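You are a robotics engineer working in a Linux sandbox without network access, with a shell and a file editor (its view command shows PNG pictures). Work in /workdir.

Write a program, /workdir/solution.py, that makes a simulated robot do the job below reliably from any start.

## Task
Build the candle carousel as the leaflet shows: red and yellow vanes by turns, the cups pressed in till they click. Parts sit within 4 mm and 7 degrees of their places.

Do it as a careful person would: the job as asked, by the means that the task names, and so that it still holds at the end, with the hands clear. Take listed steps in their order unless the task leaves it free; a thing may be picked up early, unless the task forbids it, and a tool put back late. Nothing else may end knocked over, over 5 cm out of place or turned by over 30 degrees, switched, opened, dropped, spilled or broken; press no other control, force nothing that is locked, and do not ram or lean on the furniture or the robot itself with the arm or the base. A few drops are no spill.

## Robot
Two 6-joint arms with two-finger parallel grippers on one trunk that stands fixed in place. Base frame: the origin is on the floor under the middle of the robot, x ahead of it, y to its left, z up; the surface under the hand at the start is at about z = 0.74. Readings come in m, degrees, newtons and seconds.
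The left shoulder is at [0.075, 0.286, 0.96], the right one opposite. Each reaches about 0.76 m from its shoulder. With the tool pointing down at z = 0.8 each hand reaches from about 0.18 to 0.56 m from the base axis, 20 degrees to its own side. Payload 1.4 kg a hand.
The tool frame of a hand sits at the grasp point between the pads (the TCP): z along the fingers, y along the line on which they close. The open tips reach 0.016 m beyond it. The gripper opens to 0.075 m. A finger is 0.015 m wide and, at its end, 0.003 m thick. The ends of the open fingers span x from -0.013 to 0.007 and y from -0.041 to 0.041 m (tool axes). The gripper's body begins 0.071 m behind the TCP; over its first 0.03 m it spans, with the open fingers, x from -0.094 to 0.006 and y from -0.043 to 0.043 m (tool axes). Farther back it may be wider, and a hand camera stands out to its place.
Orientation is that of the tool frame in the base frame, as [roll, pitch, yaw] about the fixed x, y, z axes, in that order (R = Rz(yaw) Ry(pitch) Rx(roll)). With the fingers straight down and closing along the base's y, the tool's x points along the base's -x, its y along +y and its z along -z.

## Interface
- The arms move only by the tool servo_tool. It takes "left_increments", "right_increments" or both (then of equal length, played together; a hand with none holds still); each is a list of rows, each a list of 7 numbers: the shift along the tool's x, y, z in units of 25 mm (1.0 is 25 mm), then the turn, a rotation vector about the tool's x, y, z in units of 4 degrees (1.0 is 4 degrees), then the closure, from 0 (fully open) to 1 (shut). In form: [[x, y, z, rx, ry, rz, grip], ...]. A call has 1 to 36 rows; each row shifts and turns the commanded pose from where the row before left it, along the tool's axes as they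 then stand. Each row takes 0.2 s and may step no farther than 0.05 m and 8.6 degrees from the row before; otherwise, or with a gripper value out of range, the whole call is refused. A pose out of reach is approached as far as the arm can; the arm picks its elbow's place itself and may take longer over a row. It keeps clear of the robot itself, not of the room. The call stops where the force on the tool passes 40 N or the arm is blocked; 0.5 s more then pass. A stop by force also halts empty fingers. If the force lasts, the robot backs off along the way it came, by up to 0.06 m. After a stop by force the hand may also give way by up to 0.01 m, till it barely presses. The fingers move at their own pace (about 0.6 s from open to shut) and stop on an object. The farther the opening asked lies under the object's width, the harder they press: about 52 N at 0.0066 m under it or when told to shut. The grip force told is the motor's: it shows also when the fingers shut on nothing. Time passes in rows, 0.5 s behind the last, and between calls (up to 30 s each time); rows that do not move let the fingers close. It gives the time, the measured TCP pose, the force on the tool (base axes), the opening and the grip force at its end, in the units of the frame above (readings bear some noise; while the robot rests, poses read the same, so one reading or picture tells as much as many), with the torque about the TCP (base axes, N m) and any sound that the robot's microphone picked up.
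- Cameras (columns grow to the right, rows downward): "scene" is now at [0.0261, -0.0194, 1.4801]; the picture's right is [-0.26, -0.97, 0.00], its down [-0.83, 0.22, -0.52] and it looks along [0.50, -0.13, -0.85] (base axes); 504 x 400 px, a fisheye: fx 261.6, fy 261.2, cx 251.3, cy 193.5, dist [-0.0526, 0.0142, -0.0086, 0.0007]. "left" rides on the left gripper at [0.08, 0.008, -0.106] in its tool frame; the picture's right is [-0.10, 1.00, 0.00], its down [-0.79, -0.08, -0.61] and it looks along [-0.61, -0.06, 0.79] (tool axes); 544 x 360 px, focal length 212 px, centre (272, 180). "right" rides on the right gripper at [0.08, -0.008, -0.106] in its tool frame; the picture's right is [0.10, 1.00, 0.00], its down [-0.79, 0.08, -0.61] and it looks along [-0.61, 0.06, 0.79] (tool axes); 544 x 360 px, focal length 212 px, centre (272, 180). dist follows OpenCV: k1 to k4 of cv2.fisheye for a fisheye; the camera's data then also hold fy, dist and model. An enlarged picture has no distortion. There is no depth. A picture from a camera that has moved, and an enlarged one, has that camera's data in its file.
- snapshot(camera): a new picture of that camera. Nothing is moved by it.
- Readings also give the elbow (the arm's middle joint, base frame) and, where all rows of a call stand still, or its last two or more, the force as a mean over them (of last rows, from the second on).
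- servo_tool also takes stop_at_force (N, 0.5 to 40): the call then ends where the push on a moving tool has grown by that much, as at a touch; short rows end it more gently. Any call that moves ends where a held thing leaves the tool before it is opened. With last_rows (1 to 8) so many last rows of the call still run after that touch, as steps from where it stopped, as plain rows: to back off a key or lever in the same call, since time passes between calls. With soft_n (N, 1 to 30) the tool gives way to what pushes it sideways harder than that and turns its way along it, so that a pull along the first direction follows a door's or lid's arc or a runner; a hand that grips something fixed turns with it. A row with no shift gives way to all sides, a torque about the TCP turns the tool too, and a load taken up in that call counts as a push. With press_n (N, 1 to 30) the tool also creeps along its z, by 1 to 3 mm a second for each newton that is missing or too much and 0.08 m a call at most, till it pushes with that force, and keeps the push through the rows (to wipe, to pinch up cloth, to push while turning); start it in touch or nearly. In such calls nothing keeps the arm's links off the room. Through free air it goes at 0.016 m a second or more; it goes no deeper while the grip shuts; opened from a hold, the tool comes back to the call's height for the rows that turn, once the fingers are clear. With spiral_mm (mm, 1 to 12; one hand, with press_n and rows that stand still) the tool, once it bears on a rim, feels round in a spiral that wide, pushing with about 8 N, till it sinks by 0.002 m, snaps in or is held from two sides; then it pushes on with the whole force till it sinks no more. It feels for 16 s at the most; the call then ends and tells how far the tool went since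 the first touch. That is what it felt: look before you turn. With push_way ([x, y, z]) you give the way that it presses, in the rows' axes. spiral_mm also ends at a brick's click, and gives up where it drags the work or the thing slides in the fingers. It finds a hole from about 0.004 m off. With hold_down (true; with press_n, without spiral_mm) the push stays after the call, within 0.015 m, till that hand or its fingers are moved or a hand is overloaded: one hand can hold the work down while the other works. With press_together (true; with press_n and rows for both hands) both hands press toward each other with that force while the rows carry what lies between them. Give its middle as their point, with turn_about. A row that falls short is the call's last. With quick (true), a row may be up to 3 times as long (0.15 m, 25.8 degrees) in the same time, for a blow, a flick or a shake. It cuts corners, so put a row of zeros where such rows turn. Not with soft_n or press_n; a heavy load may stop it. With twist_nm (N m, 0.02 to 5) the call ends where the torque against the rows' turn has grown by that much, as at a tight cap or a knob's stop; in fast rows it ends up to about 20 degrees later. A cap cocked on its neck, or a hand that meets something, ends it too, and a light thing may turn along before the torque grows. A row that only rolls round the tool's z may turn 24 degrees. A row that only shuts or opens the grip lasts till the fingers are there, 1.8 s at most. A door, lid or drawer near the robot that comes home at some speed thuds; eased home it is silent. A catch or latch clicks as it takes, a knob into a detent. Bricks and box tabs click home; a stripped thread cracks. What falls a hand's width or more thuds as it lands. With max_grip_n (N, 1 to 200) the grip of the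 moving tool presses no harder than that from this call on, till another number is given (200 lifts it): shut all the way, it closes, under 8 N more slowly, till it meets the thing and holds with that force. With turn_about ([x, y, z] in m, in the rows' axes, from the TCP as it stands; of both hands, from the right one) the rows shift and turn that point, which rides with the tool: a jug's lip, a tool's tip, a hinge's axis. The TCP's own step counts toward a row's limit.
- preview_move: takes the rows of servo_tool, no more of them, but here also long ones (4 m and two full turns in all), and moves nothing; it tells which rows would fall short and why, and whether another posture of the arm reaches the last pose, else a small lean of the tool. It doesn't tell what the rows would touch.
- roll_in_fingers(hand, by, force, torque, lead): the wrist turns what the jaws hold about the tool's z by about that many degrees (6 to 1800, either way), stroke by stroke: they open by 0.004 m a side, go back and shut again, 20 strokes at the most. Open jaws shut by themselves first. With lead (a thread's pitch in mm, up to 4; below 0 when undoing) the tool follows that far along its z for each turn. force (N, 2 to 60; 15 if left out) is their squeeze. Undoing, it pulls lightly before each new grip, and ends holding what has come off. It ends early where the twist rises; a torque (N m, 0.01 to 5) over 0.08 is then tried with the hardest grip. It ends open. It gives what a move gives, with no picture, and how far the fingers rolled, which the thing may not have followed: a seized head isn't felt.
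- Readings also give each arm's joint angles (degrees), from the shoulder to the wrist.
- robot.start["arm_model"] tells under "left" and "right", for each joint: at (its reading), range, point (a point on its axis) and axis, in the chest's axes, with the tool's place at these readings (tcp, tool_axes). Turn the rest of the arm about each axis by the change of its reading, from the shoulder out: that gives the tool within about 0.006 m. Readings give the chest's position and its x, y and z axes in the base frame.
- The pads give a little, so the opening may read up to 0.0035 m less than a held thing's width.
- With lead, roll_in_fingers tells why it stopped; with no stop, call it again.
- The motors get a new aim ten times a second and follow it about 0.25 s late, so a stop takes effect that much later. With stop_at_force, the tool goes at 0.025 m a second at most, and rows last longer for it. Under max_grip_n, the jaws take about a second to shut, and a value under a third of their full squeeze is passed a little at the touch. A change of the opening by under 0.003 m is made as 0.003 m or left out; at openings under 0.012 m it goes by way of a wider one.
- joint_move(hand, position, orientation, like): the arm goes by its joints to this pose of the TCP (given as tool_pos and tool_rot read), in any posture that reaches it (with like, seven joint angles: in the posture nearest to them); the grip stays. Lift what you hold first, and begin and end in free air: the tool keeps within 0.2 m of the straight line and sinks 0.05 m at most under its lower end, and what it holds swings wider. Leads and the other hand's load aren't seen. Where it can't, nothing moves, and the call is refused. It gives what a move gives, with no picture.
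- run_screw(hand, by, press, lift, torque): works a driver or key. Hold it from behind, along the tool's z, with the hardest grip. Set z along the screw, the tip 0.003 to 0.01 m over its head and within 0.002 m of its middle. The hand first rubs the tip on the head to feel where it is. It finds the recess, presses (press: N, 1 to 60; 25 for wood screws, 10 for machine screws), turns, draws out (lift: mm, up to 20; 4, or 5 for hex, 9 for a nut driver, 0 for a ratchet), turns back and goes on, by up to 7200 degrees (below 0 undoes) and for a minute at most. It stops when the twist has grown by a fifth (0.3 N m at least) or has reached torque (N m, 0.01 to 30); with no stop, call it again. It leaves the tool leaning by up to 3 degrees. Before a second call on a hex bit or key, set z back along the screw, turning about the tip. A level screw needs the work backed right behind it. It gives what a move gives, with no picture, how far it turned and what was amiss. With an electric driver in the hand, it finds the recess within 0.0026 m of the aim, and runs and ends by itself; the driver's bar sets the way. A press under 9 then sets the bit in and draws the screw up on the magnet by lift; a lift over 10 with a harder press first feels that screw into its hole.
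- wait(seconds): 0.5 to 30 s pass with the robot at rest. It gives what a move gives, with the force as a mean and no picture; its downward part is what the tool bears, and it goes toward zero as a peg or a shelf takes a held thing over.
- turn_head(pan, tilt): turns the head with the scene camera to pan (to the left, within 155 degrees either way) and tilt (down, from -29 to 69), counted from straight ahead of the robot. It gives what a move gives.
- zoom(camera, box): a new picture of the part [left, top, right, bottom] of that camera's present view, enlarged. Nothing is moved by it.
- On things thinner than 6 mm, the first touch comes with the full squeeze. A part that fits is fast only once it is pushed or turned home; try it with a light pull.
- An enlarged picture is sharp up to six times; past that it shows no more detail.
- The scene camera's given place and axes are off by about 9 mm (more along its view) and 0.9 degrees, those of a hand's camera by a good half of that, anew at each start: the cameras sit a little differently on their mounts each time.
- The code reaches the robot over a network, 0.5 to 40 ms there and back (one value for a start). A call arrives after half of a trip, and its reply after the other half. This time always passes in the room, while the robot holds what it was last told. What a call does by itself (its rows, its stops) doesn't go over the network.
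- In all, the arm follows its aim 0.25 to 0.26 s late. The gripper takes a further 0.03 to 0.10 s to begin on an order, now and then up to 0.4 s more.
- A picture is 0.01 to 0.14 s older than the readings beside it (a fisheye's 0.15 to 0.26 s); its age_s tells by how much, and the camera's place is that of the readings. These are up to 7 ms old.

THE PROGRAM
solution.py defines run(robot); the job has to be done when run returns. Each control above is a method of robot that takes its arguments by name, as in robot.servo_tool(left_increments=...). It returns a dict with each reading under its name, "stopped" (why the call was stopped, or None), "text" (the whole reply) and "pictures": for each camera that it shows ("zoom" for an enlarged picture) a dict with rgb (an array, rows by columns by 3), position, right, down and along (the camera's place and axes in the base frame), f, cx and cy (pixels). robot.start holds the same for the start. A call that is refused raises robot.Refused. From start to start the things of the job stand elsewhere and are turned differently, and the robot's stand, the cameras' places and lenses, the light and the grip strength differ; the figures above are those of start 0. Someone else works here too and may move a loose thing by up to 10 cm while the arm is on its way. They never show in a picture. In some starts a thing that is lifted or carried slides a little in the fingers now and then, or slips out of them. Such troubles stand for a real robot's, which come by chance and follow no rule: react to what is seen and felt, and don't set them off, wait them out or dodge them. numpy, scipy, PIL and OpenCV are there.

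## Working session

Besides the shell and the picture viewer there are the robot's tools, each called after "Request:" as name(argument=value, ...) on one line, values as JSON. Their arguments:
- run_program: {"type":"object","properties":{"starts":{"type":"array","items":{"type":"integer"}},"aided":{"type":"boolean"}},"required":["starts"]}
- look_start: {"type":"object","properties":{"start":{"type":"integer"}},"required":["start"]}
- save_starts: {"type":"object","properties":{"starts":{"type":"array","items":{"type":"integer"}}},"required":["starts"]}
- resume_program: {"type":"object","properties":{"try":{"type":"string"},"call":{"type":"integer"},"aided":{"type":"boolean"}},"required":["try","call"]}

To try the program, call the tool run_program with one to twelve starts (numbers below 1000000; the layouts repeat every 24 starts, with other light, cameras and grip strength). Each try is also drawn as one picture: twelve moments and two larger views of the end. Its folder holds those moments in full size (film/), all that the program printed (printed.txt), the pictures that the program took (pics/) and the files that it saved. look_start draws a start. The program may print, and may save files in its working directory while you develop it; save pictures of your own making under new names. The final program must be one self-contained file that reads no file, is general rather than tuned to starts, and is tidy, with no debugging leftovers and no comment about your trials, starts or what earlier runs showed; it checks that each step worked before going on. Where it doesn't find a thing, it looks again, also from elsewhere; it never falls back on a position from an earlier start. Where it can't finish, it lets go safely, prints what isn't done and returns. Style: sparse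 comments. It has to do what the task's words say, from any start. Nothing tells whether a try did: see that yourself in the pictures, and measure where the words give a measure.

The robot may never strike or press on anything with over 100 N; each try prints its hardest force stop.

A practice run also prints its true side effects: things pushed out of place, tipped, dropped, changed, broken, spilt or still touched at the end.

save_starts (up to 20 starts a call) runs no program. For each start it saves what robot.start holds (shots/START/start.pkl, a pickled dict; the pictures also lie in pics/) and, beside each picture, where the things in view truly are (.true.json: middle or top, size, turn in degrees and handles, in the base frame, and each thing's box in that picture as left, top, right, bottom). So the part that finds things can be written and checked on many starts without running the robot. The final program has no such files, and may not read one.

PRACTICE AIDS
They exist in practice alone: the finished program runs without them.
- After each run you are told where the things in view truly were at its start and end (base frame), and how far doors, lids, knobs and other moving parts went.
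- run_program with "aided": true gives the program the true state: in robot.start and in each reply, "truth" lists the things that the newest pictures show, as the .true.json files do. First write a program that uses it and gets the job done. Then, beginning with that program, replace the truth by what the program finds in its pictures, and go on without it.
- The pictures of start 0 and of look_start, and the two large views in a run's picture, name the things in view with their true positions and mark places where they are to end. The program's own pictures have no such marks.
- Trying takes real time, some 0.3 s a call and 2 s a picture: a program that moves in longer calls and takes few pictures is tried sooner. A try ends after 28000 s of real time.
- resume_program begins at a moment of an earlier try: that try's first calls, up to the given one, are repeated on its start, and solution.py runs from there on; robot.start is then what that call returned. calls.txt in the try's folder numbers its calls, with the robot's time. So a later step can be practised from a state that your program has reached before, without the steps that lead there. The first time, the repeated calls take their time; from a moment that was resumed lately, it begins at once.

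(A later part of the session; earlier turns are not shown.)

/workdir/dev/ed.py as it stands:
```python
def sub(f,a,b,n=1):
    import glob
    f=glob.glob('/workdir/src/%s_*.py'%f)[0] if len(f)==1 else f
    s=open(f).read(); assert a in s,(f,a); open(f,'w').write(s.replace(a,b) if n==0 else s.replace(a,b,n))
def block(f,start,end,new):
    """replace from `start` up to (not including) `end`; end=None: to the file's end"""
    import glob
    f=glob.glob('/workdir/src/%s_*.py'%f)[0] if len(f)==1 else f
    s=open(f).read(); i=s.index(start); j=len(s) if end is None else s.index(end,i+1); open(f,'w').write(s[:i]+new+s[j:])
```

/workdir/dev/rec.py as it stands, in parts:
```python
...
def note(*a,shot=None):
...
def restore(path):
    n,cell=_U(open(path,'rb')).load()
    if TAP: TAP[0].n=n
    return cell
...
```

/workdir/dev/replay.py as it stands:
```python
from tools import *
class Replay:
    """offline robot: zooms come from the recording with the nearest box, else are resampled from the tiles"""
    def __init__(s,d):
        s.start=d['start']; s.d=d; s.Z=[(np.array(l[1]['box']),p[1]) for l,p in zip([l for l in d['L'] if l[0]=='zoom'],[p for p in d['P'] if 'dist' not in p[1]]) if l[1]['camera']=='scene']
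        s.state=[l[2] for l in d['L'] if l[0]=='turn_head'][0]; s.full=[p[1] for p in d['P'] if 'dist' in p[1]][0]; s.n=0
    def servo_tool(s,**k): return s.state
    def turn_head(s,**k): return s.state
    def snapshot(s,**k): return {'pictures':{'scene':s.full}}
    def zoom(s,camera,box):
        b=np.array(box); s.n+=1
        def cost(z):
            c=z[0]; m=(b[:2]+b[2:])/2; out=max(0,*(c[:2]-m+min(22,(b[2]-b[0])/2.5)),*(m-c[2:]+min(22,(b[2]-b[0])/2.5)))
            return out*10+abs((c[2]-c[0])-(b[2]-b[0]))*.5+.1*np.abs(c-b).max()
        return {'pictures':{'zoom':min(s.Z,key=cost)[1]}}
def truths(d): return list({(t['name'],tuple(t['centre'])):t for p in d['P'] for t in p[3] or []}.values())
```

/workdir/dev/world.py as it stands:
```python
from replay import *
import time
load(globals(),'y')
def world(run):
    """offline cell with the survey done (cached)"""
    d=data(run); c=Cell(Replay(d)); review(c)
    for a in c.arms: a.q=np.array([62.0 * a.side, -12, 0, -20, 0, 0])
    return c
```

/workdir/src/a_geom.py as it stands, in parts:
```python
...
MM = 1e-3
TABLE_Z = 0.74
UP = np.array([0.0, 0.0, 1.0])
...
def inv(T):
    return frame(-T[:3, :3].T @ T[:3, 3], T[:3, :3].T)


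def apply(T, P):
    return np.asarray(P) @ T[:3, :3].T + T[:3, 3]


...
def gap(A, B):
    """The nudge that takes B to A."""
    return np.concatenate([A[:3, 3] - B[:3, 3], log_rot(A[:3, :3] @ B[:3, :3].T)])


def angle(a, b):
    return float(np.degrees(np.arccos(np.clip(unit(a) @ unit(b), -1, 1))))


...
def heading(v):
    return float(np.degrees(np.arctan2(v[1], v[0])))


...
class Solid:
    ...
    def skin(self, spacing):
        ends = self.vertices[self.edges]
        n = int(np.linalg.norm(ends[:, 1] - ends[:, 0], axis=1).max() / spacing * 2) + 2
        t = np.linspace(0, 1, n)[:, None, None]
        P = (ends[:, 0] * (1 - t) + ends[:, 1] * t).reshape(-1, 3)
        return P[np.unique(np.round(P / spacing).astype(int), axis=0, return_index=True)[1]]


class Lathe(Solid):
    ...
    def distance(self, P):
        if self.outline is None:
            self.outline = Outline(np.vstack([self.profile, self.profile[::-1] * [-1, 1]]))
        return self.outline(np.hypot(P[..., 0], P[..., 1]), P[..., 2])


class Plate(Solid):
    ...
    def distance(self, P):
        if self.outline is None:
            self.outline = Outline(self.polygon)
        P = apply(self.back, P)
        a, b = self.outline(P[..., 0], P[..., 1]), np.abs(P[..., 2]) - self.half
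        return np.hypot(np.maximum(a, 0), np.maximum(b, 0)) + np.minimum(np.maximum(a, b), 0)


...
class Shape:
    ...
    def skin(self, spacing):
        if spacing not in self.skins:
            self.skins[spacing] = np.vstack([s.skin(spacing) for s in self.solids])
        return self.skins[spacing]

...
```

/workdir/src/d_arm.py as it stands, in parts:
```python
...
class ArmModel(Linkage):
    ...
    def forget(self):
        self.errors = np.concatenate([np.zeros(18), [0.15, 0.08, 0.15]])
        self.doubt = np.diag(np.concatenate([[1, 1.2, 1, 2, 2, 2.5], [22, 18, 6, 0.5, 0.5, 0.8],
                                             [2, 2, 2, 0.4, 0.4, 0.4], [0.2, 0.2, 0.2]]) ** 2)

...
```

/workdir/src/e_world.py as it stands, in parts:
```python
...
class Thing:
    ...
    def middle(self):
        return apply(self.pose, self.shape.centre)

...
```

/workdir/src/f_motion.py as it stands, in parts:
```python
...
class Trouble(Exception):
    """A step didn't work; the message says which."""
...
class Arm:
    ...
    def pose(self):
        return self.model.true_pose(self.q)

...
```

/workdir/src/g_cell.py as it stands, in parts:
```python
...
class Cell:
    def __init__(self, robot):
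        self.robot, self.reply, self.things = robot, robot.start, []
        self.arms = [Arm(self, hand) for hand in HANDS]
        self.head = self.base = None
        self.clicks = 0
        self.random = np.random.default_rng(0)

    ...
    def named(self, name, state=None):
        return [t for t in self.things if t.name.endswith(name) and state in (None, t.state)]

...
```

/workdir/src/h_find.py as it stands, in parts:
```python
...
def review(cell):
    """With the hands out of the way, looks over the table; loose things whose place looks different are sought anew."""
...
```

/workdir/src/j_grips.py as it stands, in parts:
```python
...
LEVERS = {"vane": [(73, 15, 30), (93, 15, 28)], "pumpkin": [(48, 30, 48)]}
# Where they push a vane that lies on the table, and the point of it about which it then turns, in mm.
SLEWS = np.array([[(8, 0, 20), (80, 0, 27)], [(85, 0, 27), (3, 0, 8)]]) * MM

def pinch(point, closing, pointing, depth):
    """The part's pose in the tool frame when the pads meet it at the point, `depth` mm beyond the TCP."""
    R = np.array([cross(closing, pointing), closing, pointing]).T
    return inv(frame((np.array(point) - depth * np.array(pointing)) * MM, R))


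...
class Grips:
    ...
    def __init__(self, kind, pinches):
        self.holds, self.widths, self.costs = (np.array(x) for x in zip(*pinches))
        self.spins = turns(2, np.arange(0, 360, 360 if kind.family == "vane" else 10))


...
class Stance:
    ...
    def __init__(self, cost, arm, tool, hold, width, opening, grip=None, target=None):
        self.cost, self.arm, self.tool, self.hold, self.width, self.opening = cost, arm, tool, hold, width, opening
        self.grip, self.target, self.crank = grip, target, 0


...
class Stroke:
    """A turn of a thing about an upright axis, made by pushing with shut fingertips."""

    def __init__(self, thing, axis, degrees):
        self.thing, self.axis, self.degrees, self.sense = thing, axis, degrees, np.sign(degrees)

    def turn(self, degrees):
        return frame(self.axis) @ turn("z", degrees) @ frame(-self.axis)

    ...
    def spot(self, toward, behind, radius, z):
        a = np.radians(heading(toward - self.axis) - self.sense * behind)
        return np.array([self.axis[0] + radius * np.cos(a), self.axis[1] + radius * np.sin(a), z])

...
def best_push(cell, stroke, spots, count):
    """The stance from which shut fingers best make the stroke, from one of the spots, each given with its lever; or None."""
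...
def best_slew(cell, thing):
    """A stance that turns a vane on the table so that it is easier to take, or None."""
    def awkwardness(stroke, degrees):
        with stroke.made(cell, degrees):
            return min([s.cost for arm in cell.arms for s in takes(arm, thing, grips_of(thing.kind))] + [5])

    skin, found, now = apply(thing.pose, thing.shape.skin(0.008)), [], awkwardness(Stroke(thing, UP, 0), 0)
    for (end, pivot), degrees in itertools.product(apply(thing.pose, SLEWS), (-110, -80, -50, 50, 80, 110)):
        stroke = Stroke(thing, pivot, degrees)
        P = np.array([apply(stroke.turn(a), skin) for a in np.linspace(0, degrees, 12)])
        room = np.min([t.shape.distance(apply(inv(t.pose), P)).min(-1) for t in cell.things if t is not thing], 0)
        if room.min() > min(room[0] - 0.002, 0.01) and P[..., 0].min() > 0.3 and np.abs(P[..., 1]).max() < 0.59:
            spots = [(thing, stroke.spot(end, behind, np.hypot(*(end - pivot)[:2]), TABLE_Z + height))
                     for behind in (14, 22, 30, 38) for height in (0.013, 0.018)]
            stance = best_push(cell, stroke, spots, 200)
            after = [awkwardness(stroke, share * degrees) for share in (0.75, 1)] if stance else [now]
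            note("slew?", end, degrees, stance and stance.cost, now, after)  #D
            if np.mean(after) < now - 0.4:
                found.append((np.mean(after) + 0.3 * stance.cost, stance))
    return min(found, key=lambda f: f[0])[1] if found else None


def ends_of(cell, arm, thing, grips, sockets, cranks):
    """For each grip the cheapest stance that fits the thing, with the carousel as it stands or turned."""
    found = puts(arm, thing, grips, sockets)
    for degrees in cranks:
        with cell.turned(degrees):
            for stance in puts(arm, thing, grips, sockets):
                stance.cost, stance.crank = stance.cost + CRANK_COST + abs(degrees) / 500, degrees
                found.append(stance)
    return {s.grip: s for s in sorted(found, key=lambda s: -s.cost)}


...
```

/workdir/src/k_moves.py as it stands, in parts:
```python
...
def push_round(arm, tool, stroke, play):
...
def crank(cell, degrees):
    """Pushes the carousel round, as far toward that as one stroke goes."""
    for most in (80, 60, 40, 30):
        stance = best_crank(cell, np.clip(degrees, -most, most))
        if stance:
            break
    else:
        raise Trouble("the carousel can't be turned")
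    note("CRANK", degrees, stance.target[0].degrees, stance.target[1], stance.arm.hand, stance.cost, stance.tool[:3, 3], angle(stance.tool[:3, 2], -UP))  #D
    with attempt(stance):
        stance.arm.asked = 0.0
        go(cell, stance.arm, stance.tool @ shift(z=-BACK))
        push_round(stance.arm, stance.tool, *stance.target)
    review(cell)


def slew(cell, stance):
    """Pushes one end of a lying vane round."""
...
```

```bash
cd /workdir/runs; for s in 8 11 7 2; do echo == $s; grep -v "flat\|scenery\|carousel\|seated" 025_start$s/log.txt | cut -c1-260; done
```

```text
== 8
71 110/168 VANES (np.float64(1.2), array([0.5, 0.5, 0.7]), 26) (np.float64(1.9), array([ 0.7, -0.3,  0.7]), 32) (np.float64(1.6), array([ 0.8, -0.4,  0.7]), -138) (np.float64(2.4), array([ 0.7, -0.1,  0.7]), 103)
71 110/169 slew? [0.71 -0.19 0.76] -110 None 2.40 [np.float64(2.403394318605548)]
71 110/169 slew? [0.71 -0.19 0.76] -80 None 2.40 [np.float64(2.403394318605548)]
71 110/169 slew? [0.71 -0.19 0.76] -50 None 2.40 [np.float64(2.403394318605548)]
71 110/170 slew? [0.71 -0.19 0.76] 50 1.27 2.40 [5, 5]
71 110/171 slew? [0.71 -0.19 0.76] 80 2.64 2.40 [5, 5]
71 110/171 slew? [0.71 -0.19 0.76] 110 None 2.40 [np.float64(2.403394318605548)]
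71 110/171 slew? [0.70 -0.12 0.75] -80 None 2.40 [np.float64(2.403394318605548)]
71 110/172 slew? [0.70 -0.12 0.75] -50 1.80 2.40 [5, 5]
71 110/173 slew? [0.70 -0.12 0.75] 50 1.74 2.40 [np.float64(4.036263311998043), np.float64(3.5715434479194696)]
71 110/174 slew? [0.70 -0.12 0.75] 80 1.82 2.40 [np.float64(3.5771981865675473), np.float64(1.4985725355828021)]
71 110/174 slew? [0.69 -0.29 0.76] -50 0.95 1.95 [np.float64(0.9544692268926749), np.float64(0.8660517754253053)]
71 110/175 slew? [0.69 -0.29 0.76] 50 0.88 1.95 [np.float64(2.3117949203908044), np.float64(2.298037765739526)]
71 110/176 slew? [0.69 -0.29 0.76] 80 1.05 1.95 [np.float64(2.3874959554522315), np.float64(3.266637887813605)]
71 110/177 slew? [0.69 -0.29 0.76] 110 1.58 1.95 [np.float64(3.6354706813416358), 5]
71 110/177 slew? [0.75 -0.25 0.75] -50 None 1.95 [np.float64(1.9485993219484254)]
71 110/177 SLEW red vane [0.72 -0.26 0.75] 31.58 right 0.95 -50 -17 [0.08 0.00 0.03] 48.97 [0.71 -0.31 0.76] ([0.724, -0.247, 0.747], 42, 33.0, [0.706, 0.787])
73 127/186 closer red vane 0.63 [-1.7 -3.7 0.7 -0.2 -0.0 -0.0]
78 134/190 at grasp [-0.35 0.80 -0.20 -0.28 0.07 0.47]
89 151/209 AFTER (array([ 0.7, -0.2,  0.7]), -18.415492428870596) ([0.731, -0.226, 0.747], 42, -14.0, [0.706, 0.787])
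89 151/211 VANES (np.float64(1.2), array([0.5, 0.5, 0.7]), 26) (np.float64(1.6), array([ 0.8, -0.4,  0.7]), -138) (np.float64(2.4), array([ 0.7, -0.1,  0.7]), 103) (np.float64(0.9), array([ 0.7, -0.2,  0.7]), -15)
89 151/212 slew? [0.71 -0.19 0.76] 50 1.32 2.40 [5, 5]
89 151/213 slew? [0.71 -0.19 0.76] 80 2.64 2.40 [5, 5]
89 151/213 slew? [0.71 -0.19 0.76] 110 None 2.40 [np.float64(2.403394318605548)]
89 151/213 slew? [0.70 -0.12 0.75] -80 None 2.40 [np.float64(2.403394318605548)]
89 151/214 slew? [0.70 -0.12 0.75] -50 1.80 2.40 [5, 5]
89 151/215 slew? [0.70 -0.12 0.75] 50 1.74 2.40 [np.float64(4.036263311998043), np.float64(3.5715434479194696)]
89 151/216 slew? [0.70 -0.12 0.75] 80 1.82 2.40 [np.float64(3.5771981865675473), np.float64(1.4985725355828021)]
89 151/216 slew? [0.79 -0.37 0.75] -110 None 1.55 [np.float64(1.5504196506406085)]
89 151/216 slew? [0.79 -0.37 0.75] -80 None 1.55 [np.float64(1.5504196506406085)]
89 151/217 slew? [0.79 -0.37 0.75] -50 None 1.55 [np.float64(1.5504196506406085)]
89 151/217 slew? [0.79 -0.37 0.75] 50 None 1.55 [np.float64(1.5504196506406085)]
89 151/217 slew? [0.79 -0.37 0.75] 80 None 1.55 [np.float64(1.5504196506406085)]
89 151/217 slew? [0.79 -0.37 0.75] 110 None 1.55 [np.float64(1.5504196506406085)]
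89 151/217 slew? [0.72 -0.42 0.75] -80 2.03 1.55 [5, np.float64(3.652874001384259)]
89 151/218 slew? [0.72 -0.42 0.75] -50 2.15 1.55 [5, 5]
89 151/218 slew? [0.72 -0.42 0.75] 50 1.04 1.55 [np.float64(1.9342326035731658), np.float64(1.9873399170037032)]
89 151/219 slew? [0.72 -0.42 0.75] 80 1.78 1.55 [np.float64(1.9681717876185965), np.float64(2.1328251556340074)]
89 151/219 slew? [0.72 -0.42 0.75] 110 None 1.55 [np.float64(1.5504196506406085)]
== 11
43 64/113 changed cup
70 102/157 VANES (np.float64(3.5), array([ 0.7, -0.3,  0.7]), 121)
70 102/158 slew? [0.71 -0.38 0.76] -110 1.45 3.47 [np.float64(1.9502681032107805), np.float64(0.9253928242137734)]
70 102/159 slew? [0.71 -0.38 0.76] -80 1.45 3.47 [np.float64(2.0792199287429445), np.float64(1.7059260934476057)]
70 102/161 slew? [0.71 -0.38 0.76] -50 1.36 3.47 [np.float64(2.3069247950888885), np.float64(2.595783594710687)]
70 102/161 slew? [0.71 -0.38 0.76] 50 1.27 3.47 [np.float64(4.171629572569726), 5]
70 102/162 slew? [0.71 -0.38 0.76] 80 1.28 3.47 [5, np.float64(1.0115428785614156)]
70 102/162 slew? [0.71 -0.38 0.76] 110 1.24 3.47 [np.float64(0.9936923125363972), np.float64(0.9377889725333308)]
70 102/162 slew? [0.68 -0.31 0.75] -110 None 3.47 [np.float64(3.4744983757181336)]
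70 102/164 slew? [0.68 -0.31 0.75] -80 1.66 3.47 [np.float64(2.4127403171840194), 5]
70 102/165 slew? [0.68 -0.31 0.75] -50 1.39 3.47 [np.float64(2.3045028837763724), np.float64(2.278611193441683)]
70 102/166 slew? [0.68 -0.31 0.75] 50 None 3.47 [np.float64(3.4744983757181336)]
70 102/166 slew? [0.68 -0.31 0.75] 80 1.58 3.47 [np.float64(1.2517784751512646), np.float64(0.9366812719305009)]
70 102/167 slew? [0.68 -0.31 0.75] 110 1.52 3.47 [np.float64(0.9316273242595712), np.float64(0.897999318962102)]
70 102/167 SLEW yellow vane [0.69 -0.34 0.75] 120.70 right 1.24 110 30 [0.08 0.00 0.03] 47.39 [0.67 -0.39 0.76] ([0.69, -0.34, 0.747], 42, 121.0, [0.706, 0.787])
72 116/174 closer yellow vane 0.82 [-2.7 -3.8 2.2 0.1 -2.1 0.0]
78 124/180 at grasp [0.1 0.3 -1.7 -0.1 0.0 -0.1]
90 146/200 AFTER (array([ 0.7, -0.3,  0.7]), -129.30204688752715) ([0.692, -0.338, 0.748], 53, 127.0, [0.712, 0.784])
90 146/201 VANES (np.float64(2.3), array([ 0.7, -0.3,  0.7]), 127)
90 146/202 slew? [0.72 -0.38 0.75] -110 1.33 2.29 [np.float64(2.224951684349341), np.float64(1.4327134463284397)]
90 146/204 slew? [0.72 -0.38 0.75] -80 1.31 2.29 [np.float64(2.2135064602220385), np.float64(2.219203643365636)]
90 146/205 slew? [0.72 -0.38 0.75] -50 1.22 2.29 [np.float64(2.318682450787312), np.float64(2.2427772105391393)]
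90 146/206 slew? [0.72 -0.38 0.75] 50 1.28 2.29 [np.float64(3.04872235268152), 5]
90 146/206 slew? [0.72 -0.38 0.75] 80 1.31 2.29 [5, np.float64(1.3997178565993222)]
90 146/207 slew? [0.72 -0.38 0.75] 110 1.31 2.29 [np.float64(1.3951749898153696), np.float64(1.311725525549474)]
90 146/207 slew? [0.68 -0.31 0.75] -110 None 2.29 [np.float64(2.2924414664112263)]
90 146/208 slew? [0.68 -0.31 0.75] -80 1.24 2.29 [np.float64(1.9500303297314343), np.float64(2.0023858305585938)]
90 146/209 slew? [0.68 -0.31 0.75] -50 1.13 2.29 [np.float64(2.087649376570427), np.float64(1.906734403255755)]
90 146/210 slew? [0.68 -0.31 0.75] 50 1.33 2.29 [np.float64(3.2006072578760127), np.float64(2.2313970705437134)]
90 146/210 slew? [0.68 -0.31 0.75] 80 1.16 2.29 [np.float64(1.6168256504699863), np.float64(1.3423979160800712)]
90 146/211 slew? [0.68 -0.31 0.75] 110 1.11 2.29 [np.float64(1.3401972346028967), np.float64(1.1892322994442057)]
90 146/211 SLEW yellow vane [0.69 -0.34 0.75] 126.99 right 1.11 110 32 [0.00 0.00 0.01] 47.39 [0.72 -0.30 0.76] ([0.692, -0.338, 0.748], 53, 127.0, [0.712, 0.784])
92 161/219 closer yellow vane 0.82 [-2.2 -3.8 2.9 -0.6 -0.1 -0.3]
97 168/224 at grasp [-0.0 -0.9 -1.1 -0.0 0.8 0.3]
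110 195/248 AFTER (array([ 0.7, -0.4,  0.7]), -123.00940462051852) ([0.688, -0.341, 0.748], 53, 128.0, [0.712, 0.784])
110 195/248 VANES (np.float64(1.9), array([ 0.7, -0.3,  0.7]), 128)
110 195/249 slew? [0.71 -0.38 0.75] -110 1.28 1.86 [np.float64(2.2330734978208753), np.float64(2.09948840975155)]
110 195/251 slew? [0.71 -0.38 0.75] -80 1.26 1.86 [np.float64(2.23060802098644), np.float64(2.228421175555657)]
110 195/252 slew? [0.71 -0.38 0.75] -50 1.17 1.86 [np.float64(2.3447830074472176), np.float64(2.2614461758071287)]
110 195/253 slew? [0.71 -0.38 0.75] 50 1.23 1.86 [np.float64(2.9619241546775834), 5]
110 195/254 slew? [0.71 -0.38 0.75] 80 1.25 1.86 [np.float64(3.625018882103378), np.float64(1.5527686449946698)]
110 195/254 slew? [0.71 -0.38 0.75] 110 1.25 1.86 [np.float64(1.475164025125318), np.float64(1.3352827787845547)]
110 195/255 slew? [0.67 -0.32 0.75] -110 None 1.86 [np.float64(1.8606389942978583)]
110 195/255 slew? [0.67 -0.32 0.75] -80 1.22 1.86 [np.float64(1.7094078022420554), np.float64(1.749313685706399)]
110 195/257 slew? [0.67 -0.32 0.75] -50 1.12 1.86 [np.float64(1.8509249531068919), np.float64(1.666625276767158)]
110 195/258 slew? [0.67 -0.32 0.75] 50 1.26 1.86 [np.float64(3.065926854567657), np.float64(2.283365296208642)]
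110 195/259 slew? [0.67 -0.32 0.75] 80 1.12 1.86 [np.float64(1.5366353322603985), np.float64(1.3593630794339453)]
110 195/260 slew? [0.67 -0.32 0.75] 110 1.10 1.86 [np.float64(1.3573829089952822), np.float64(1.2189737693307416)]
110 195/260 SLEW yellow vane [0.69 -0.34 0.75] 127.81 right 1.10 110 32 [0.00 0.00 0.01] 47.39 [0.71 -0.31 0.76] ([0.688, -0.341, 0.748], 53, 128.0, [0.712, 0.784])
112 211/268 closer yellow vane 0.82 [-1.3 -3.5 3.5 -0.2 -0.7 -0.3]
119 220/274 at grasp [-0.4 -0.4 -1.1 0.1 0.3 0.0]
131 246/296 AFTER (array([ 0.7, -0.4,  0.7]), -122.18823272687105) ([0.682, -0.347, 0.748], 53, 127.0, [0.712, 0.784])
== 7
68 102/156 VANES (np.float64(2.2), array([ 0.7, -0.3,  0.7]), 70)
68 102/156 slew? [0.70 -0.30 0.76] -110 1.51 2.18 [np.float64(0.8482336897026685), np.float64(0.8188230475634215)]
68 102/157 slew? [0.70 -0.30 0.76] -80 1.17 2.18 [np.float64(0.8902128785759521), np.float64(0.8526671504099231)]
68 102/157 slew? [0.70 -0.30 0.76] -50 1.30 2.18 [np.float64(1.1838163557823644), np.float64(1.0154427367422287)]
68 102/158 slew? [0.70 -0.30 0.76] 50 0.98 2.18 [np.float64(2.5823203507249506), np.float64(2.859913376313336)]
68 102/159 slew? [0.70 -0.30 0.76] 80 1.23 2.18 [5, 5]
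68 102/159 slew? [0.70 -0.30 0.76] 110 None 2.18 [np.float64(2.1821149723893445)]
68 102/160 slew? [0.73 -0.23 0.75] -110 None 2.18 [np.float64(2.1821149723893445)]
68 102/160 slew? [0.73 -0.23 0.75] -80 None 2.18 [np.float64(2.1821149723893445)]
68 102/160 slew? [0.73 -0.23 0.75] -50 1.95 2.18 [np.float64(1.4872261220991827), np.float64(1.280421023255134)]
68 102/162 slew? [0.73 -0.23 0.75] 50 1.79 2.18 [np.float64(2.795635486245875), np.float64(3.1759845396993485)]
68 102/163 slew? [0.73 -0.23 0.75] 80 2.81 2.18 [np.float64(3.763388629781712), np.float64(3.8283005516660324)]
68 102/163 slew? [0.73 -0.23 0.75] 110 2.61 2.18 [np.float64(3.8295971556573525), np.float64(1.103619964326254)]
68 102/163 SLEW yellow vane [0.71 -0.25 0.75] 70.15 right 1.17 -80 -24 [0.08 0.00 0.03] 51.31 [0.74 -0.30 0.76] ([0.711, -0.259, 0.747], 42, 69.0, [0.706, 0.787])
70 116/171 closer yellow vane 0.66 [-0.5 -7.8 2.5 -1.4 -0.6 -1.0]
74 122/174 at grasp [1.1 -0.7 0.4 -0.1 0.4 -0.1]
86 142/194 AFTER (array([ 0.7, -0.2,  0.7]), -9.846086799639858) ([0.707, -0.226, 0.748], 53, -6.0, [0.712, 0.784])
86 142/194 VANES (np.float64(1.3), array([ 0.7, -0.2,  0.7]), -5)
== 2
97 141/200 VANES (np.float64(2.1), array([0.6, 0.5, 0.8]), -113) (np.float64(0.8), array([ 0.7, -0.3,  0.7]), -48) (np.float64(1.4), array([ 0.7, -0.1,  0.7]), 28)
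97 141/201 slew? [0.57 0.54 0.75] -80 0.88 2.10 [np.float64(0.8925270434765493), np.float64(0.9804430605028539)]
97 141/202 slew? [0.57 0.54 0.75] -50 0.90 2.10 [np.float64(0.9688934223464047), np.float64(0.8969505862962689)]
97 141/203 slew? [0.57 0.54 0.75] 50 0.88 2.10 [np.float64(2.167092830881807), np.float64(2.6005365996069907)]
97 141/203 slew? [0.57 0.54 0.75] 80 1.01 2.10 [np.float64(2.24724086899954), np.float64(2.036426876887726)]
97 141/204 slew? [0.57 0.54 0.75] 110 1.05 2.10 [np.float64(2.018835358208972), np.float64(0.9677476418976829)]
97 141/204 slew? [0.54 0.47 0.76] -50 1.15 2.10 [np.float64(1.1722869862441625), np.float64(0.8585381763083029)]
97 141/204 SLEW red vane [0.56 0.50 0.76] -113.44 left 0.88 -80 -19 [0.08 0.00 0.03] 26.57 [0.54 0.55 0.76] ([0.553, 0.494, 0.755], 77, -113.0, [0.721, 0.789])
99 153/211 closer red vane 0.78 [1.2 1.4 5.7 1.6 0.4 0.1]
107 164/219 at grasp [-2.4 -0.8 -2.4 -0.2 0.4 0.2]
118 182/239 AFTER (array([0.6, 0.5, 0.8]), 166.55818471722066) ([0.55, 0.456, 0.749], 58, 169.0, [0.717, 0.782])
118 182/240 VANES (np.float64(0.8), array([ 0.7, -0.3,  0.7]), -48) (np.float64(1.4), array([ 0.7, -0.1,  0.7]), 28) (np.float64(3.0), array([0.6, 0.5, 0.7]), 169)
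118 182/240 slew? [0.52 0.47 0.75] -110 None 3.03 [np.float64(3.0291450058699065)]
118 182/241 slew? [0.52 0.47 0.75] -80 None 3.03 [np.float64(3.0291450058699065)]
118 182/241 slew? [0.52 0.47 0.75] -50 None 3.03 [np.float64(3.0291450058699065)]
```

```bash
cd /workdir/dev; ls ../runs/025_start11/film ../runs/025_start11/ | head -60; cat t_seq.py; sed -n 72,92p ../runs/025_start11/calls.txt | cut -c1-150; python3 t_seq.py 025_start11 right 76 84
```

```text
../runs/025_start11/:
calls.txt
data.pkl
film
film.png
k0072_closer.pkl
k0092_closer.pkl
k0112_closer.pkl
log.txt
o0007_0.jpg
o0007_1.jpg
o0007_2.jpg
o0043_0.jpg
o0070_0.jpg
o0072_0.jpg
o0089_0.jpg
o0092_0.jpg
o0109_0.jpg
o0112_0.jpg
o0130_0.jpg
pics
printed.txt
solution.py

../runs/025_start11/film:
00_0s.png
01_6s.png
02_28s.png
03_38s.png
04_55s.png
05_69s.png
06_89s.png
07_116s.png
08_140s.png
09_176s.png
10_228s.png
11_247s.png
import pickle,sys,glob,numpy as np
np.set_printoptions(precision=1,suppress=True,linewidth=200)
L=pickle.load(open(glob.glob('/workdir/runs/%s*/data.pkl'%sys.argv[1])[0],'rb'))['L']; h=sys.argv[2]
for name,kw,st,text,n,tr in L:
    if any(int(a)<=n<=int(b) for a,b in zip(sys.argv[3::2],sys.argv[4::2])):
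        r=np.array(kw.get(h+'_increments') or np.zeros((1,7)))
        print(n,name[:5],len(r),r[:,:3].sum(0)*25,np.array(st[h+'_tool_pos'])*1000,np.array(st[h+'_tool_rot']),'F',np.array(st[h+'_contact_force']),'op %.1f'%(st[h+'_opening']*1000))
72 115.9 s zoom
73 117.5 s servo_tool
74 118.8 s servo_tool
75 119.9 s servo_tool
76 121.4 s servo_tool
77 122.8 s servo_tool
78 124.1 s servo_tool
79 131.8 s servo_tool
80 134.8 s servo_tool
81 136.9 s servo_tool
82 138.6 s servo_tool
83 140.1 s servo_tool
84 141.6 s servo_tool
85 146.0 s servo_tool
86 146.0 s zoom
87 146.0 s zoom
88 146.0 s zoom
89 146.3 s zoom
90 146.4 s zoom
91 161.4 s servo_tool
92 161.4 s zoom
76 servo 5 [ 2.2  1.9 15.5] [ 641.8 -383.   778. ] [134.5   6.5  89.6] F [-1.6  0.7  0.5] op 0.0
77 servo 4 [ 0.7  1.6 14.2] [ 654.6 -383.7  772. ] [134.    6.7  89.3] F [-1.6  0.5 -0.1] op 0.0
78 servo 4 [ 2.1 -1.9 13.9] [ 663.2 -383.6  761. ] [134.8   6.2  89.9] F [-2.7  1.8  1.2] op 0.0
79 servo 36 [72.8 75.5 48.6] [ 748.3 -310.4  756.4] [134.5   7.   89.8] F [ 0.7  0.1 -1.4] op 0.0
80 servo 12 [ 39.5  -8.1 -15.6] [ 730.2 -269.1  753.4] [135.2   6.9  89.6] F [ 3.5  0.4 -0.1] op 0.0
81 servo 8 [-36.7  -1.7  19.2] [ 749.1 -304.4  760.5] [135.2   7.   89.4] F [-1.1  1.2  0.5] op 0.0
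82 servo 6 [  1.9   9.6 -23.7] [ 733.7 -301.   766.3] [135.8   7.   89.6] F [ 3.4  0.5 -1.3] op 0.0
83 servo 5 [  0.8  -0.8 -18.6] [ 719.9 -300.2  778.1] [136.3   7.1  89.6] F [ 2.7  0.1 -0.4] op 0.0
84 servo 5 [  1.2   2.9 -20.8] [ 709.3 -297.8  796.6] [135.3   7.1  89.8] F [ 2.6  0.5 -1.3] op 0.0
```

View /workdir/runs/025_start11/film.png

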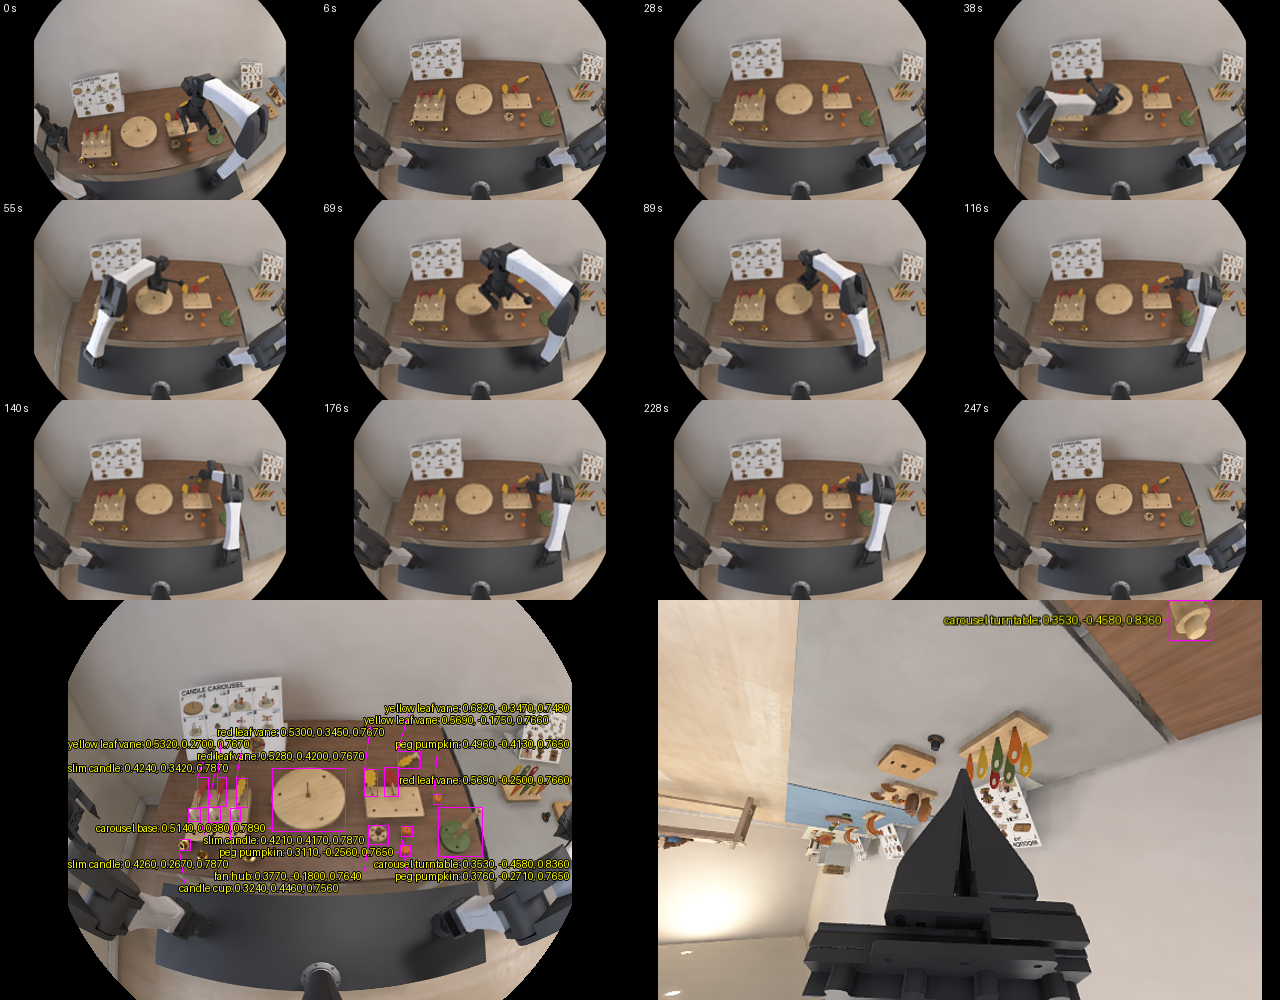

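```bash
cd /workdir/dev; cat > e_tmp.py <<'EOF'
from ed import *
block('j','# Where they push a vane that lies','\n\n\ndef pinch','''# Ways to turn a lying vane: the point that is pushed and the one it turns about, heights of the fingertips in mm,
# the sense (1 where the fingers come against an overhang, not up a slope) and a cost.
SLEWS = [((8, 0, 20), (80, 0, 27), (13, 18), 1, 0.0), ((85, 0, 27), (3, 0, 8), (13, 18), 1, 0.3),
         ((6, 0, 20), (80, 0, 27), (12.5,), -1, 0.6)]''')
block('j','''    skin, found, now = apply(thing.pose''','def ends_of','''    skin, found, now = apply(thing.pose, thing.shape.skin(0.008)), [], awkwardness(Stroke(thing, UP, 0), 0)
    for way, degrees in itertools.product(SLEWS, (50, 80, 110, 140)):
        (end, pivot), (heights, sense, extra) = apply(thing.pose, np.array(way[:2]) * MM), way[2:]
        stroke = Stroke(thing, pivot, -degrees * sense * np.sign(thing.pose[2, 1]), way)
        P = np.array([apply(stroke.turn(a), skin) for a in np.linspace(0, stroke.degrees, 12)])
        room = np.min([t.shape.distance(apply(inv(t.pose), P)).min(-1) for t in cell.things if t is not thing], 0)
        if room.min() > min(room[0] - 0.002, 0.01) and P[..., 0].min() > 0.3 and np.abs(P[..., 1]).max() < 0.59:
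            spots = [(thing, stroke.spot(end, behind, np.hypot(*(end - pivot)[:2]), TABLE_Z + height * MM))
                     for behind in (14, 22, 30, 38) for height in heights]
            stance = best_push(cell, stroke, spots, 200)
            after = np.mean([awkwardness(stroke, share * stroke.degrees) for share in (0.8, 1)]) if stance else now
            note("slew?", end, stroke.degrees, stance and stance.cost, now, after)  #D
            after += extra + 0.8 * cell.misses[way]
            if after < now - 0.3:
                found.append((after + 0.3 * stance.cost + degrees / 500, stance))
    return min(found, key=lambda f: f[0])[1] if found else None


''')
sub('j','''    def __init__(self, thing, axis, degrees):
        self.thing, self.axis, self.degrees, self.sense = thing, axis, degrees, np.sign(degrees)''','''    def __init__(self, thing, axis, degrees, way=None):
        self.thing, self.axis, self.degrees, self.sense, self.way = thing, axis, degrees, np.sign(degrees), way''')
sub('k','''    arm.asked = 0.0
    try:
        push_round(arm, moved @ stance.tool, Stroke(thing, apply(moved, stroke.axis), stroke.degrees), play)
    finally:
        cell.forget(thing)
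    review(cell)
''','''    arm.asked, stroke.axis = 0.0, apply(moved, stroke.axis)
    cell.misses[stroke.way] += 1
    try:
        push_round(arm, moved @ stance.tool, stroke, play)
    finally:
        cell.forget(thing)
    review(cell)
    if any(np.linalg.norm(t.middle() - thing.middle()) < 0.04 and angle(t.pose[:3, 0], planned[:3, 0]) < 25
           for t in cell.named(thing.name, "loose")):
        raise Trouble(f"the {thing.name} doesn't turn")
    cell.misses[stroke.way] -= 1
''')
sub('k','''    if any(np.linalg.norm(t.middle() - thing.middle()) < 0.04 and angle(t.pose[:3, 0], planned[:3, 0]) < 25
           for t in cell.named(thing.name, "loose")):''','''    if any(np.linalg.norm(gap(t.pose, planned)[:3]) < 0.025 and angle(t.pose[:3, 0], planned[:3, 0]) < 25
           for t in cell.named(thing.name, "loose")):''')
sub('g','        self.clicks = 0\n','        self.clicks, self.misses = 0, collections.Counter()\n')
EOF
python3 e_tmp.py; ls ../runs/023_start8/ck* | tail -12; cat > t_slew2.py <<'EOF'
from world import *
import world as W, collections
for f in sys.argv[1:]:
    c=restore(f); c.misses=collections.Counter()
    for t in c.named('vane','loose'):
        if t.holder: continue
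        print(t.name,t.middle().round(3).tolist(),heading(t.pose[:,0]),np.degrees(np.arcsin(t.pose[2,1])))
        s=best_slew(c,t); print(s and (s.arm.hand,s.cost,s.target[0].degrees,s.target[0].way,s.target[1]))
EOF
grep -n "CHECKPOINT\|ROUTE\|TROUBLE" ../runs/023_start8/log.txt | tail -32 | cut -c1-170
```

```text
../runs/023_start8/ck1011.pkl
../runs/023_start8/ck1016.pkl
../runs/023_start8/ck1021.pkl
../runs/023_start8/ck1026.pkl
../runs/023_start8/ck1031.pkl
../runs/023_start8/ck1036.pkl
../runs/023_start8/ck1041.pkl
../runs/023_start8/ck1046.pkl
../runs/023_start8/ck1051.pkl
../runs/023_start8/ck1056.pkl
../runs/023_start8/ck1061.pkl
../runs/023_start8/ck1066.pkl
912:991 1456/2353 CHECKPOINT 991 
913:991 1456/2354 TROUBLE there is no way to bring the yellow vane to its place
916:996 1458/2365 CHECKPOINT 996 
917:996 1458/2366 TROUBLE there is no way to bring the yellow vane to its place
920:1001 1462/2375 CHECKPOINT 1001 
921:1001 1462/2375 TROUBLE there is no way to bring the yellow vane to its place
924:1006 1465/2384 CHECKPOINT 1006 
925:1006 1465/2385 TROUBLE there is no way to bring the yellow vane to its place
928:1011 1468/2392 CHECKPOINT 1011 
929:1011 1468/2392 TROUBLE there is no way to bring the yellow vane to its place
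932:1016 1472/2401 CHECKPOINT 1016 
933:1016 1472/2401 TROUBLE there is no way to bring the yellow vane to its place
936:1021 1475/2411 CHECKPOINT 1021 
937:1021 1475/2411 TROUBLE there is no way to bring the yellow vane to its place
940:1026 1479/2418 CHECKPOINT 1026 
941:1026 1479/2419 TROUBLE there is no way to bring the yellow vane to its place
944:1031 1483/2427 CHECKPOINT 1031 
945:1031 1483/2427 TROUBLE there is no way to bring the yellow vane to its place
948:1036 1486/2435 CHECKPOINT 1036 
949:1036 1486/2435 TROUBLE there is no way to bring the yellow vane to its place
952:1041 1490/2443 CHECKPOINT 1041 
953:1041 1490/2443 TROUBLE there is no way to bring the yellow vane to its place
956:1046 1493/2450 CHECKPOINT 1046 
957:1046 1493/2451 TROUBLE there is no way to bring the yellow vane to its place
960:1051 1497/2458 CHECKPOINT 1051 
961:1051 1497/2459 TROUBLE there is no way to bring the yellow vane to its place
964:1056 1501/2467 CHECKPOINT 1056 
965:1056 1501/2467 TROUBLE there is no way to bring the yellow vane to its place
968:1061 1504/2475 CHECKPOINT 1061 
969:1061 1504/2475 TROUBLE there is no way to bring the yellow vane to its place
972:1066 1508/2482 CHECKPOINT 1066 
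973:1066 1508/2483 TROUBLE there is no way to bring the yellow vane to its place
```

```bash
cd /workdir/dev; grep -n "CHECKPOINT\|ROUTE\|TROUBLE" ../runs/023_start8/log.txt | grep -A6 -B1 "ROUTE yellow" | tail -24 | cut -c1-170; OMP_NUM_THREADS=1 python3 t_slew2.py ../runs/023_start8/ck1066.pkl $(ls ../runs/023_start8/ck08*.pkl | tail -3)
```

```text
696:801 1184/1797 CHECKPOINT 801 
697:801 1184/1800 ROUTE yellow vane 2.61 loose left 1.41 [6.9 -0.0 32.4]  left 1.21 0 lean 38.70 40.21
714:815 1207/1837 CHECKPOINT 815 
715:815 1207/1837 ROUTE yellow vane 0.83 held left 0.00 [10.0 -0.5 32.7]  left 0.83 0 lean 38.25 39.66
754:848 1254/1949 CHECKPOINT 848 
755:848 1254/1951 ROUTE yellow vane 2.77 loose right 1.55 [15.1 0.0 35.4]  right 1.22 0 lean 66.52 40.12
775:865 1280/1989 CHECKPOINT 865 
776:865 1280/1990 ROUTE yellow vane 0.76 held right 0.00 [17.2 -0.2 34.7]  right 0.76 0 lean 66.17 40.77
820:902 1330/2119 CHECKPOINT 902 
821:902 1330/2122 ROUTE yellow vane 4.57 loose right 2.40 [12.8 12.3 22.5] meet left 0.77 0 lean 47.36 75.25
836:914 1352/2153 TROUBLE the fingers missed the yellow vane
844:924 1366/2180 CHECKPOINT 924 
845:924 1366/2183 ROUTE yellow vane 4.94 loose right 2.78 [12.8 12.3 22.5] meet left 0.77 0 lean 48.59 75.23
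861:937 1390/2215 TROUBLE the fingers missed the yellow vane
867:945 1402/2239 CHECKPOINT 945 
868:945 1402/2242 ROUTE yellow vane 5.49 loose right 3.33 [12.8 12.3 22.5] meet left 0.77 0 lean 48.66 75.24
888:962 1429/2280 CHECKPOINT 962 
889:962 1429/2281 ROUTE yellow vane 1.95 held right 0.00 [13.5 10.3 22.4] meet left 0.72 0 lean 46.18 89.95
891:963 1433/2286 TROUBLE the right arm was stopped on its way (stopped in row 11 (right hand): the held thing left the tool; the commanded pose is now the measured one)
896:971 1443/2308 CHECKPOINT 971 
897:971 1443/2308 TROUBLE there is no way to bring the yellow vane to its place
900:976 1446/2319 CHECKPOINT 976 
901:976 1446/2320 TROUBLE there is no way to bring the yellow vane to its place
904:981 1449/2330 CHECKPOINT 981 
yellow vane [0.791, -0.363, 0.75] 102.61884228614568 -34.653493128089934
  slew? [0.80 -0.41 0.75] 50.00 None 5 5
  slew? [0.80 -0.41 0.75] 80.00 None 5 5
  slew? [0.80 -0.41 0.75] 110.00 None 5 5
  slew? [0.80 -0.41 0.75] 140.00 None 5 5
  slew? [0.78 -0.33 0.74] 50.00 None 5 5
  slew? [0.78 -0.33 0.74] 80.00 None 5 5
  slew? [0.78 -0.33 0.74] 110.00 None 5 5
  slew? [0.78 -0.33 0.74] 140.00 None 5 5
  slew? [0.80 -0.41 0.75] -50.00 None 5 5
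  slew? [0.80 -0.41 0.75] -80.00 None 5 5
  slew? [0.80 -0.41 0.75] -110.00 None 5 5
  slew? [0.80 -0.41 0.75] -140.00 None 5 5
None
yellow vane [0.751, -0.404, 0.749] -138.1005350268039 51.43868498072106
  slew? [0.78 -0.37 0.75] -50.00 None 1.55 1.55
  slew? [0.78 -0.37 0.75] -80.00 None 1.55 1.55
  slew? [0.78 -0.37 0.75] -110.00 None 1.55 1.55
  slew? [0.78 -0.37 0.75] -140.00 None 1.55 1.55
  slew? [0.72 -0.42 0.75] -50.00 1.65 1.55 5.00
  slew? [0.72 -0.42 0.75] -80.00 1.47 1.55 5.00
  slew? [0.72 -0.42 0.75] -110.00 1.46 1.55 4.12
  slew? [0.72 -0.42 0.75] -140.00 1.56 1.55 4.18
  slew? [0.79 -0.37 0.75] 50.00 None 1.55 1.55
  slew? [0.79 -0.37 0.75] 80.00 None 1.55 1.55
  slew? [0.79 -0.37 0.75] 110.00 None 1.55 1.55
  slew? [0.79 -0.37 0.75] 140.00 None 1.55 1.55
None
yellow vane [0.701, -0.149, 0.747] 102.97819146365747 40.786994416217674
  slew? [0.71 -0.19 0.76] -50.00 2.81 2.40 3.48
  slew? [0.71 -0.19 0.76] -80.00 None 2.40 2.40
  slew? [0.71 -0.19 0.76] -110.00 None 2.40 2.40
  slew? [0.71 -0.19 0.76] -140.00 None 2.40 2.40
  slew? [0.70 -0.12 0.75] -50.00 None 2.40 2.40
  slew? [0.70 -0.12 0.75] -80.00 None 2.40 2.40
  slew? [0.70 -0.12 0.75] -110.00 None 2.40 2.40
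  slew? [0.70 -0.12 0.75] -140.00 None 2.40 2.40
  slew? [0.71 -0.19 0.76] 50.00 1.93 2.40 5.00
  slew? [0.71 -0.19 0.76] 80.00 2.79 2.40 5.00
  slew? [0.71 -0.19 0.76] 110.00 None 2.40 2.40
  slew? [0.71 -0.19 0.76] 140.00 None 2.40 2.40
None
yellow vane [0.751, -0.404, 0.749] -138.1005350268039 51.43868498072106
  slew? [0.78 -0.37 0.75] -50.00 None 1.55 1.55
  slew? [0.78 -0.37 0.75] -80.00 None 1.55 1.55
  slew? [0.78 -0.37 0.75] -110.00 None 1.55 1.55
  slew? [0.78 -0.37 0.75] -140.00 None 1.55 1.55
  slew? [0.72 -0.42 0.75] -50.00 2.11 1.55 5.00
  slew? [0.72 -0.42 0.75] -80.00 1.98 1.55 5.00
  slew? [0.72 -0.42 0.75] -110.00 2.02 1.55 4.12
  slew? [0.72 -0.42 0.75] -140.00 2.11 1.55 4.18
  slew? [0.79 -0.37 0.75] 50.00 None 1.55 1.55
  slew? [0.79 -0.37 0.75] 80.00 None 1.55 1.55
  slew? [0.79 -0.37 0.75] 110.00 None 1.55 1.55
  slew? [0.79 -0.37 0.75] 140.00 None 1.55 1.55
None
yellow vane [0.701, -0.149, 0.747] 102.97819146365747 40.786994416217674
  slew? [0.71 -0.19 0.76] -50.00 None 2.40 2.40
  slew? [0.71 -0.19 0.76] -80.00 None 2.40 2.40
  slew? [0.71 -0.19 0.76] -110.00 None 2.40 2.40
  slew? [0.71 -0.19 0.76] -140.00 None 2.40 2.40
  slew? [0.70 -0.12 0.75] -50.00 None 2.40 2.40
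  slew? [0.70 -0.12 0.75] -80.00 None 2.40 2.40
  slew? [0.70 -0.12 0.75] -110.00 None 2.40 2.40
  slew? [0.70 -0.12 0.75] -140.00 None 2.40 2.40
  slew? [0.71 -0.19 0.76] 50.00 1.87 2.40 5.00
  slew? [0.71 -0.19 0.76] 80.00 None 2.40 2.40
  slew? [0.71 -0.19 0.76] 110.00 None 2.40 2.40
  slew? [0.71 -0.19 0.76] 140.00 None 2.40 2.40
None
yellow vane [0.701, -0.149, 0.747] 102.97819146365747 40.786994416217674
  slew? [0.71 -0.19 0.76] -50.00 None 2.40 2.40
  slew? [0.71 -0.19 0.76] -80.00 None 2.40 2.40
  slew? [0.71 -0.19 0.76] -110.00 None 2.40 2.40
  slew? [0.71 -0.19 0.76] -140.00 None 2.40 2.40
  slew? [0.70 -0.12 0.75] -50.00 None 2.40 2.40
  slew? [0.70 -0.12 0.75] -80.00 None 2.40 2.40
  slew? [0.70 -0.12 0.75] -110.00 None 2.40 2.40
  slew? [0.70 -0.12 0.75] -140.00 None 2.40 2.40
  slew? [0.71 -0.19 0.76] 50.00 None 2.40 2.40
  slew? [0.71 -0.19 0.76] 80.00 None 2.40 2.40
  slew? [0.71 -0.19 0.76] 110.00 None 2.40 2.40
  slew? [0.71 -0.19 0.76] 140.00 None 2.40 2.40
None
```

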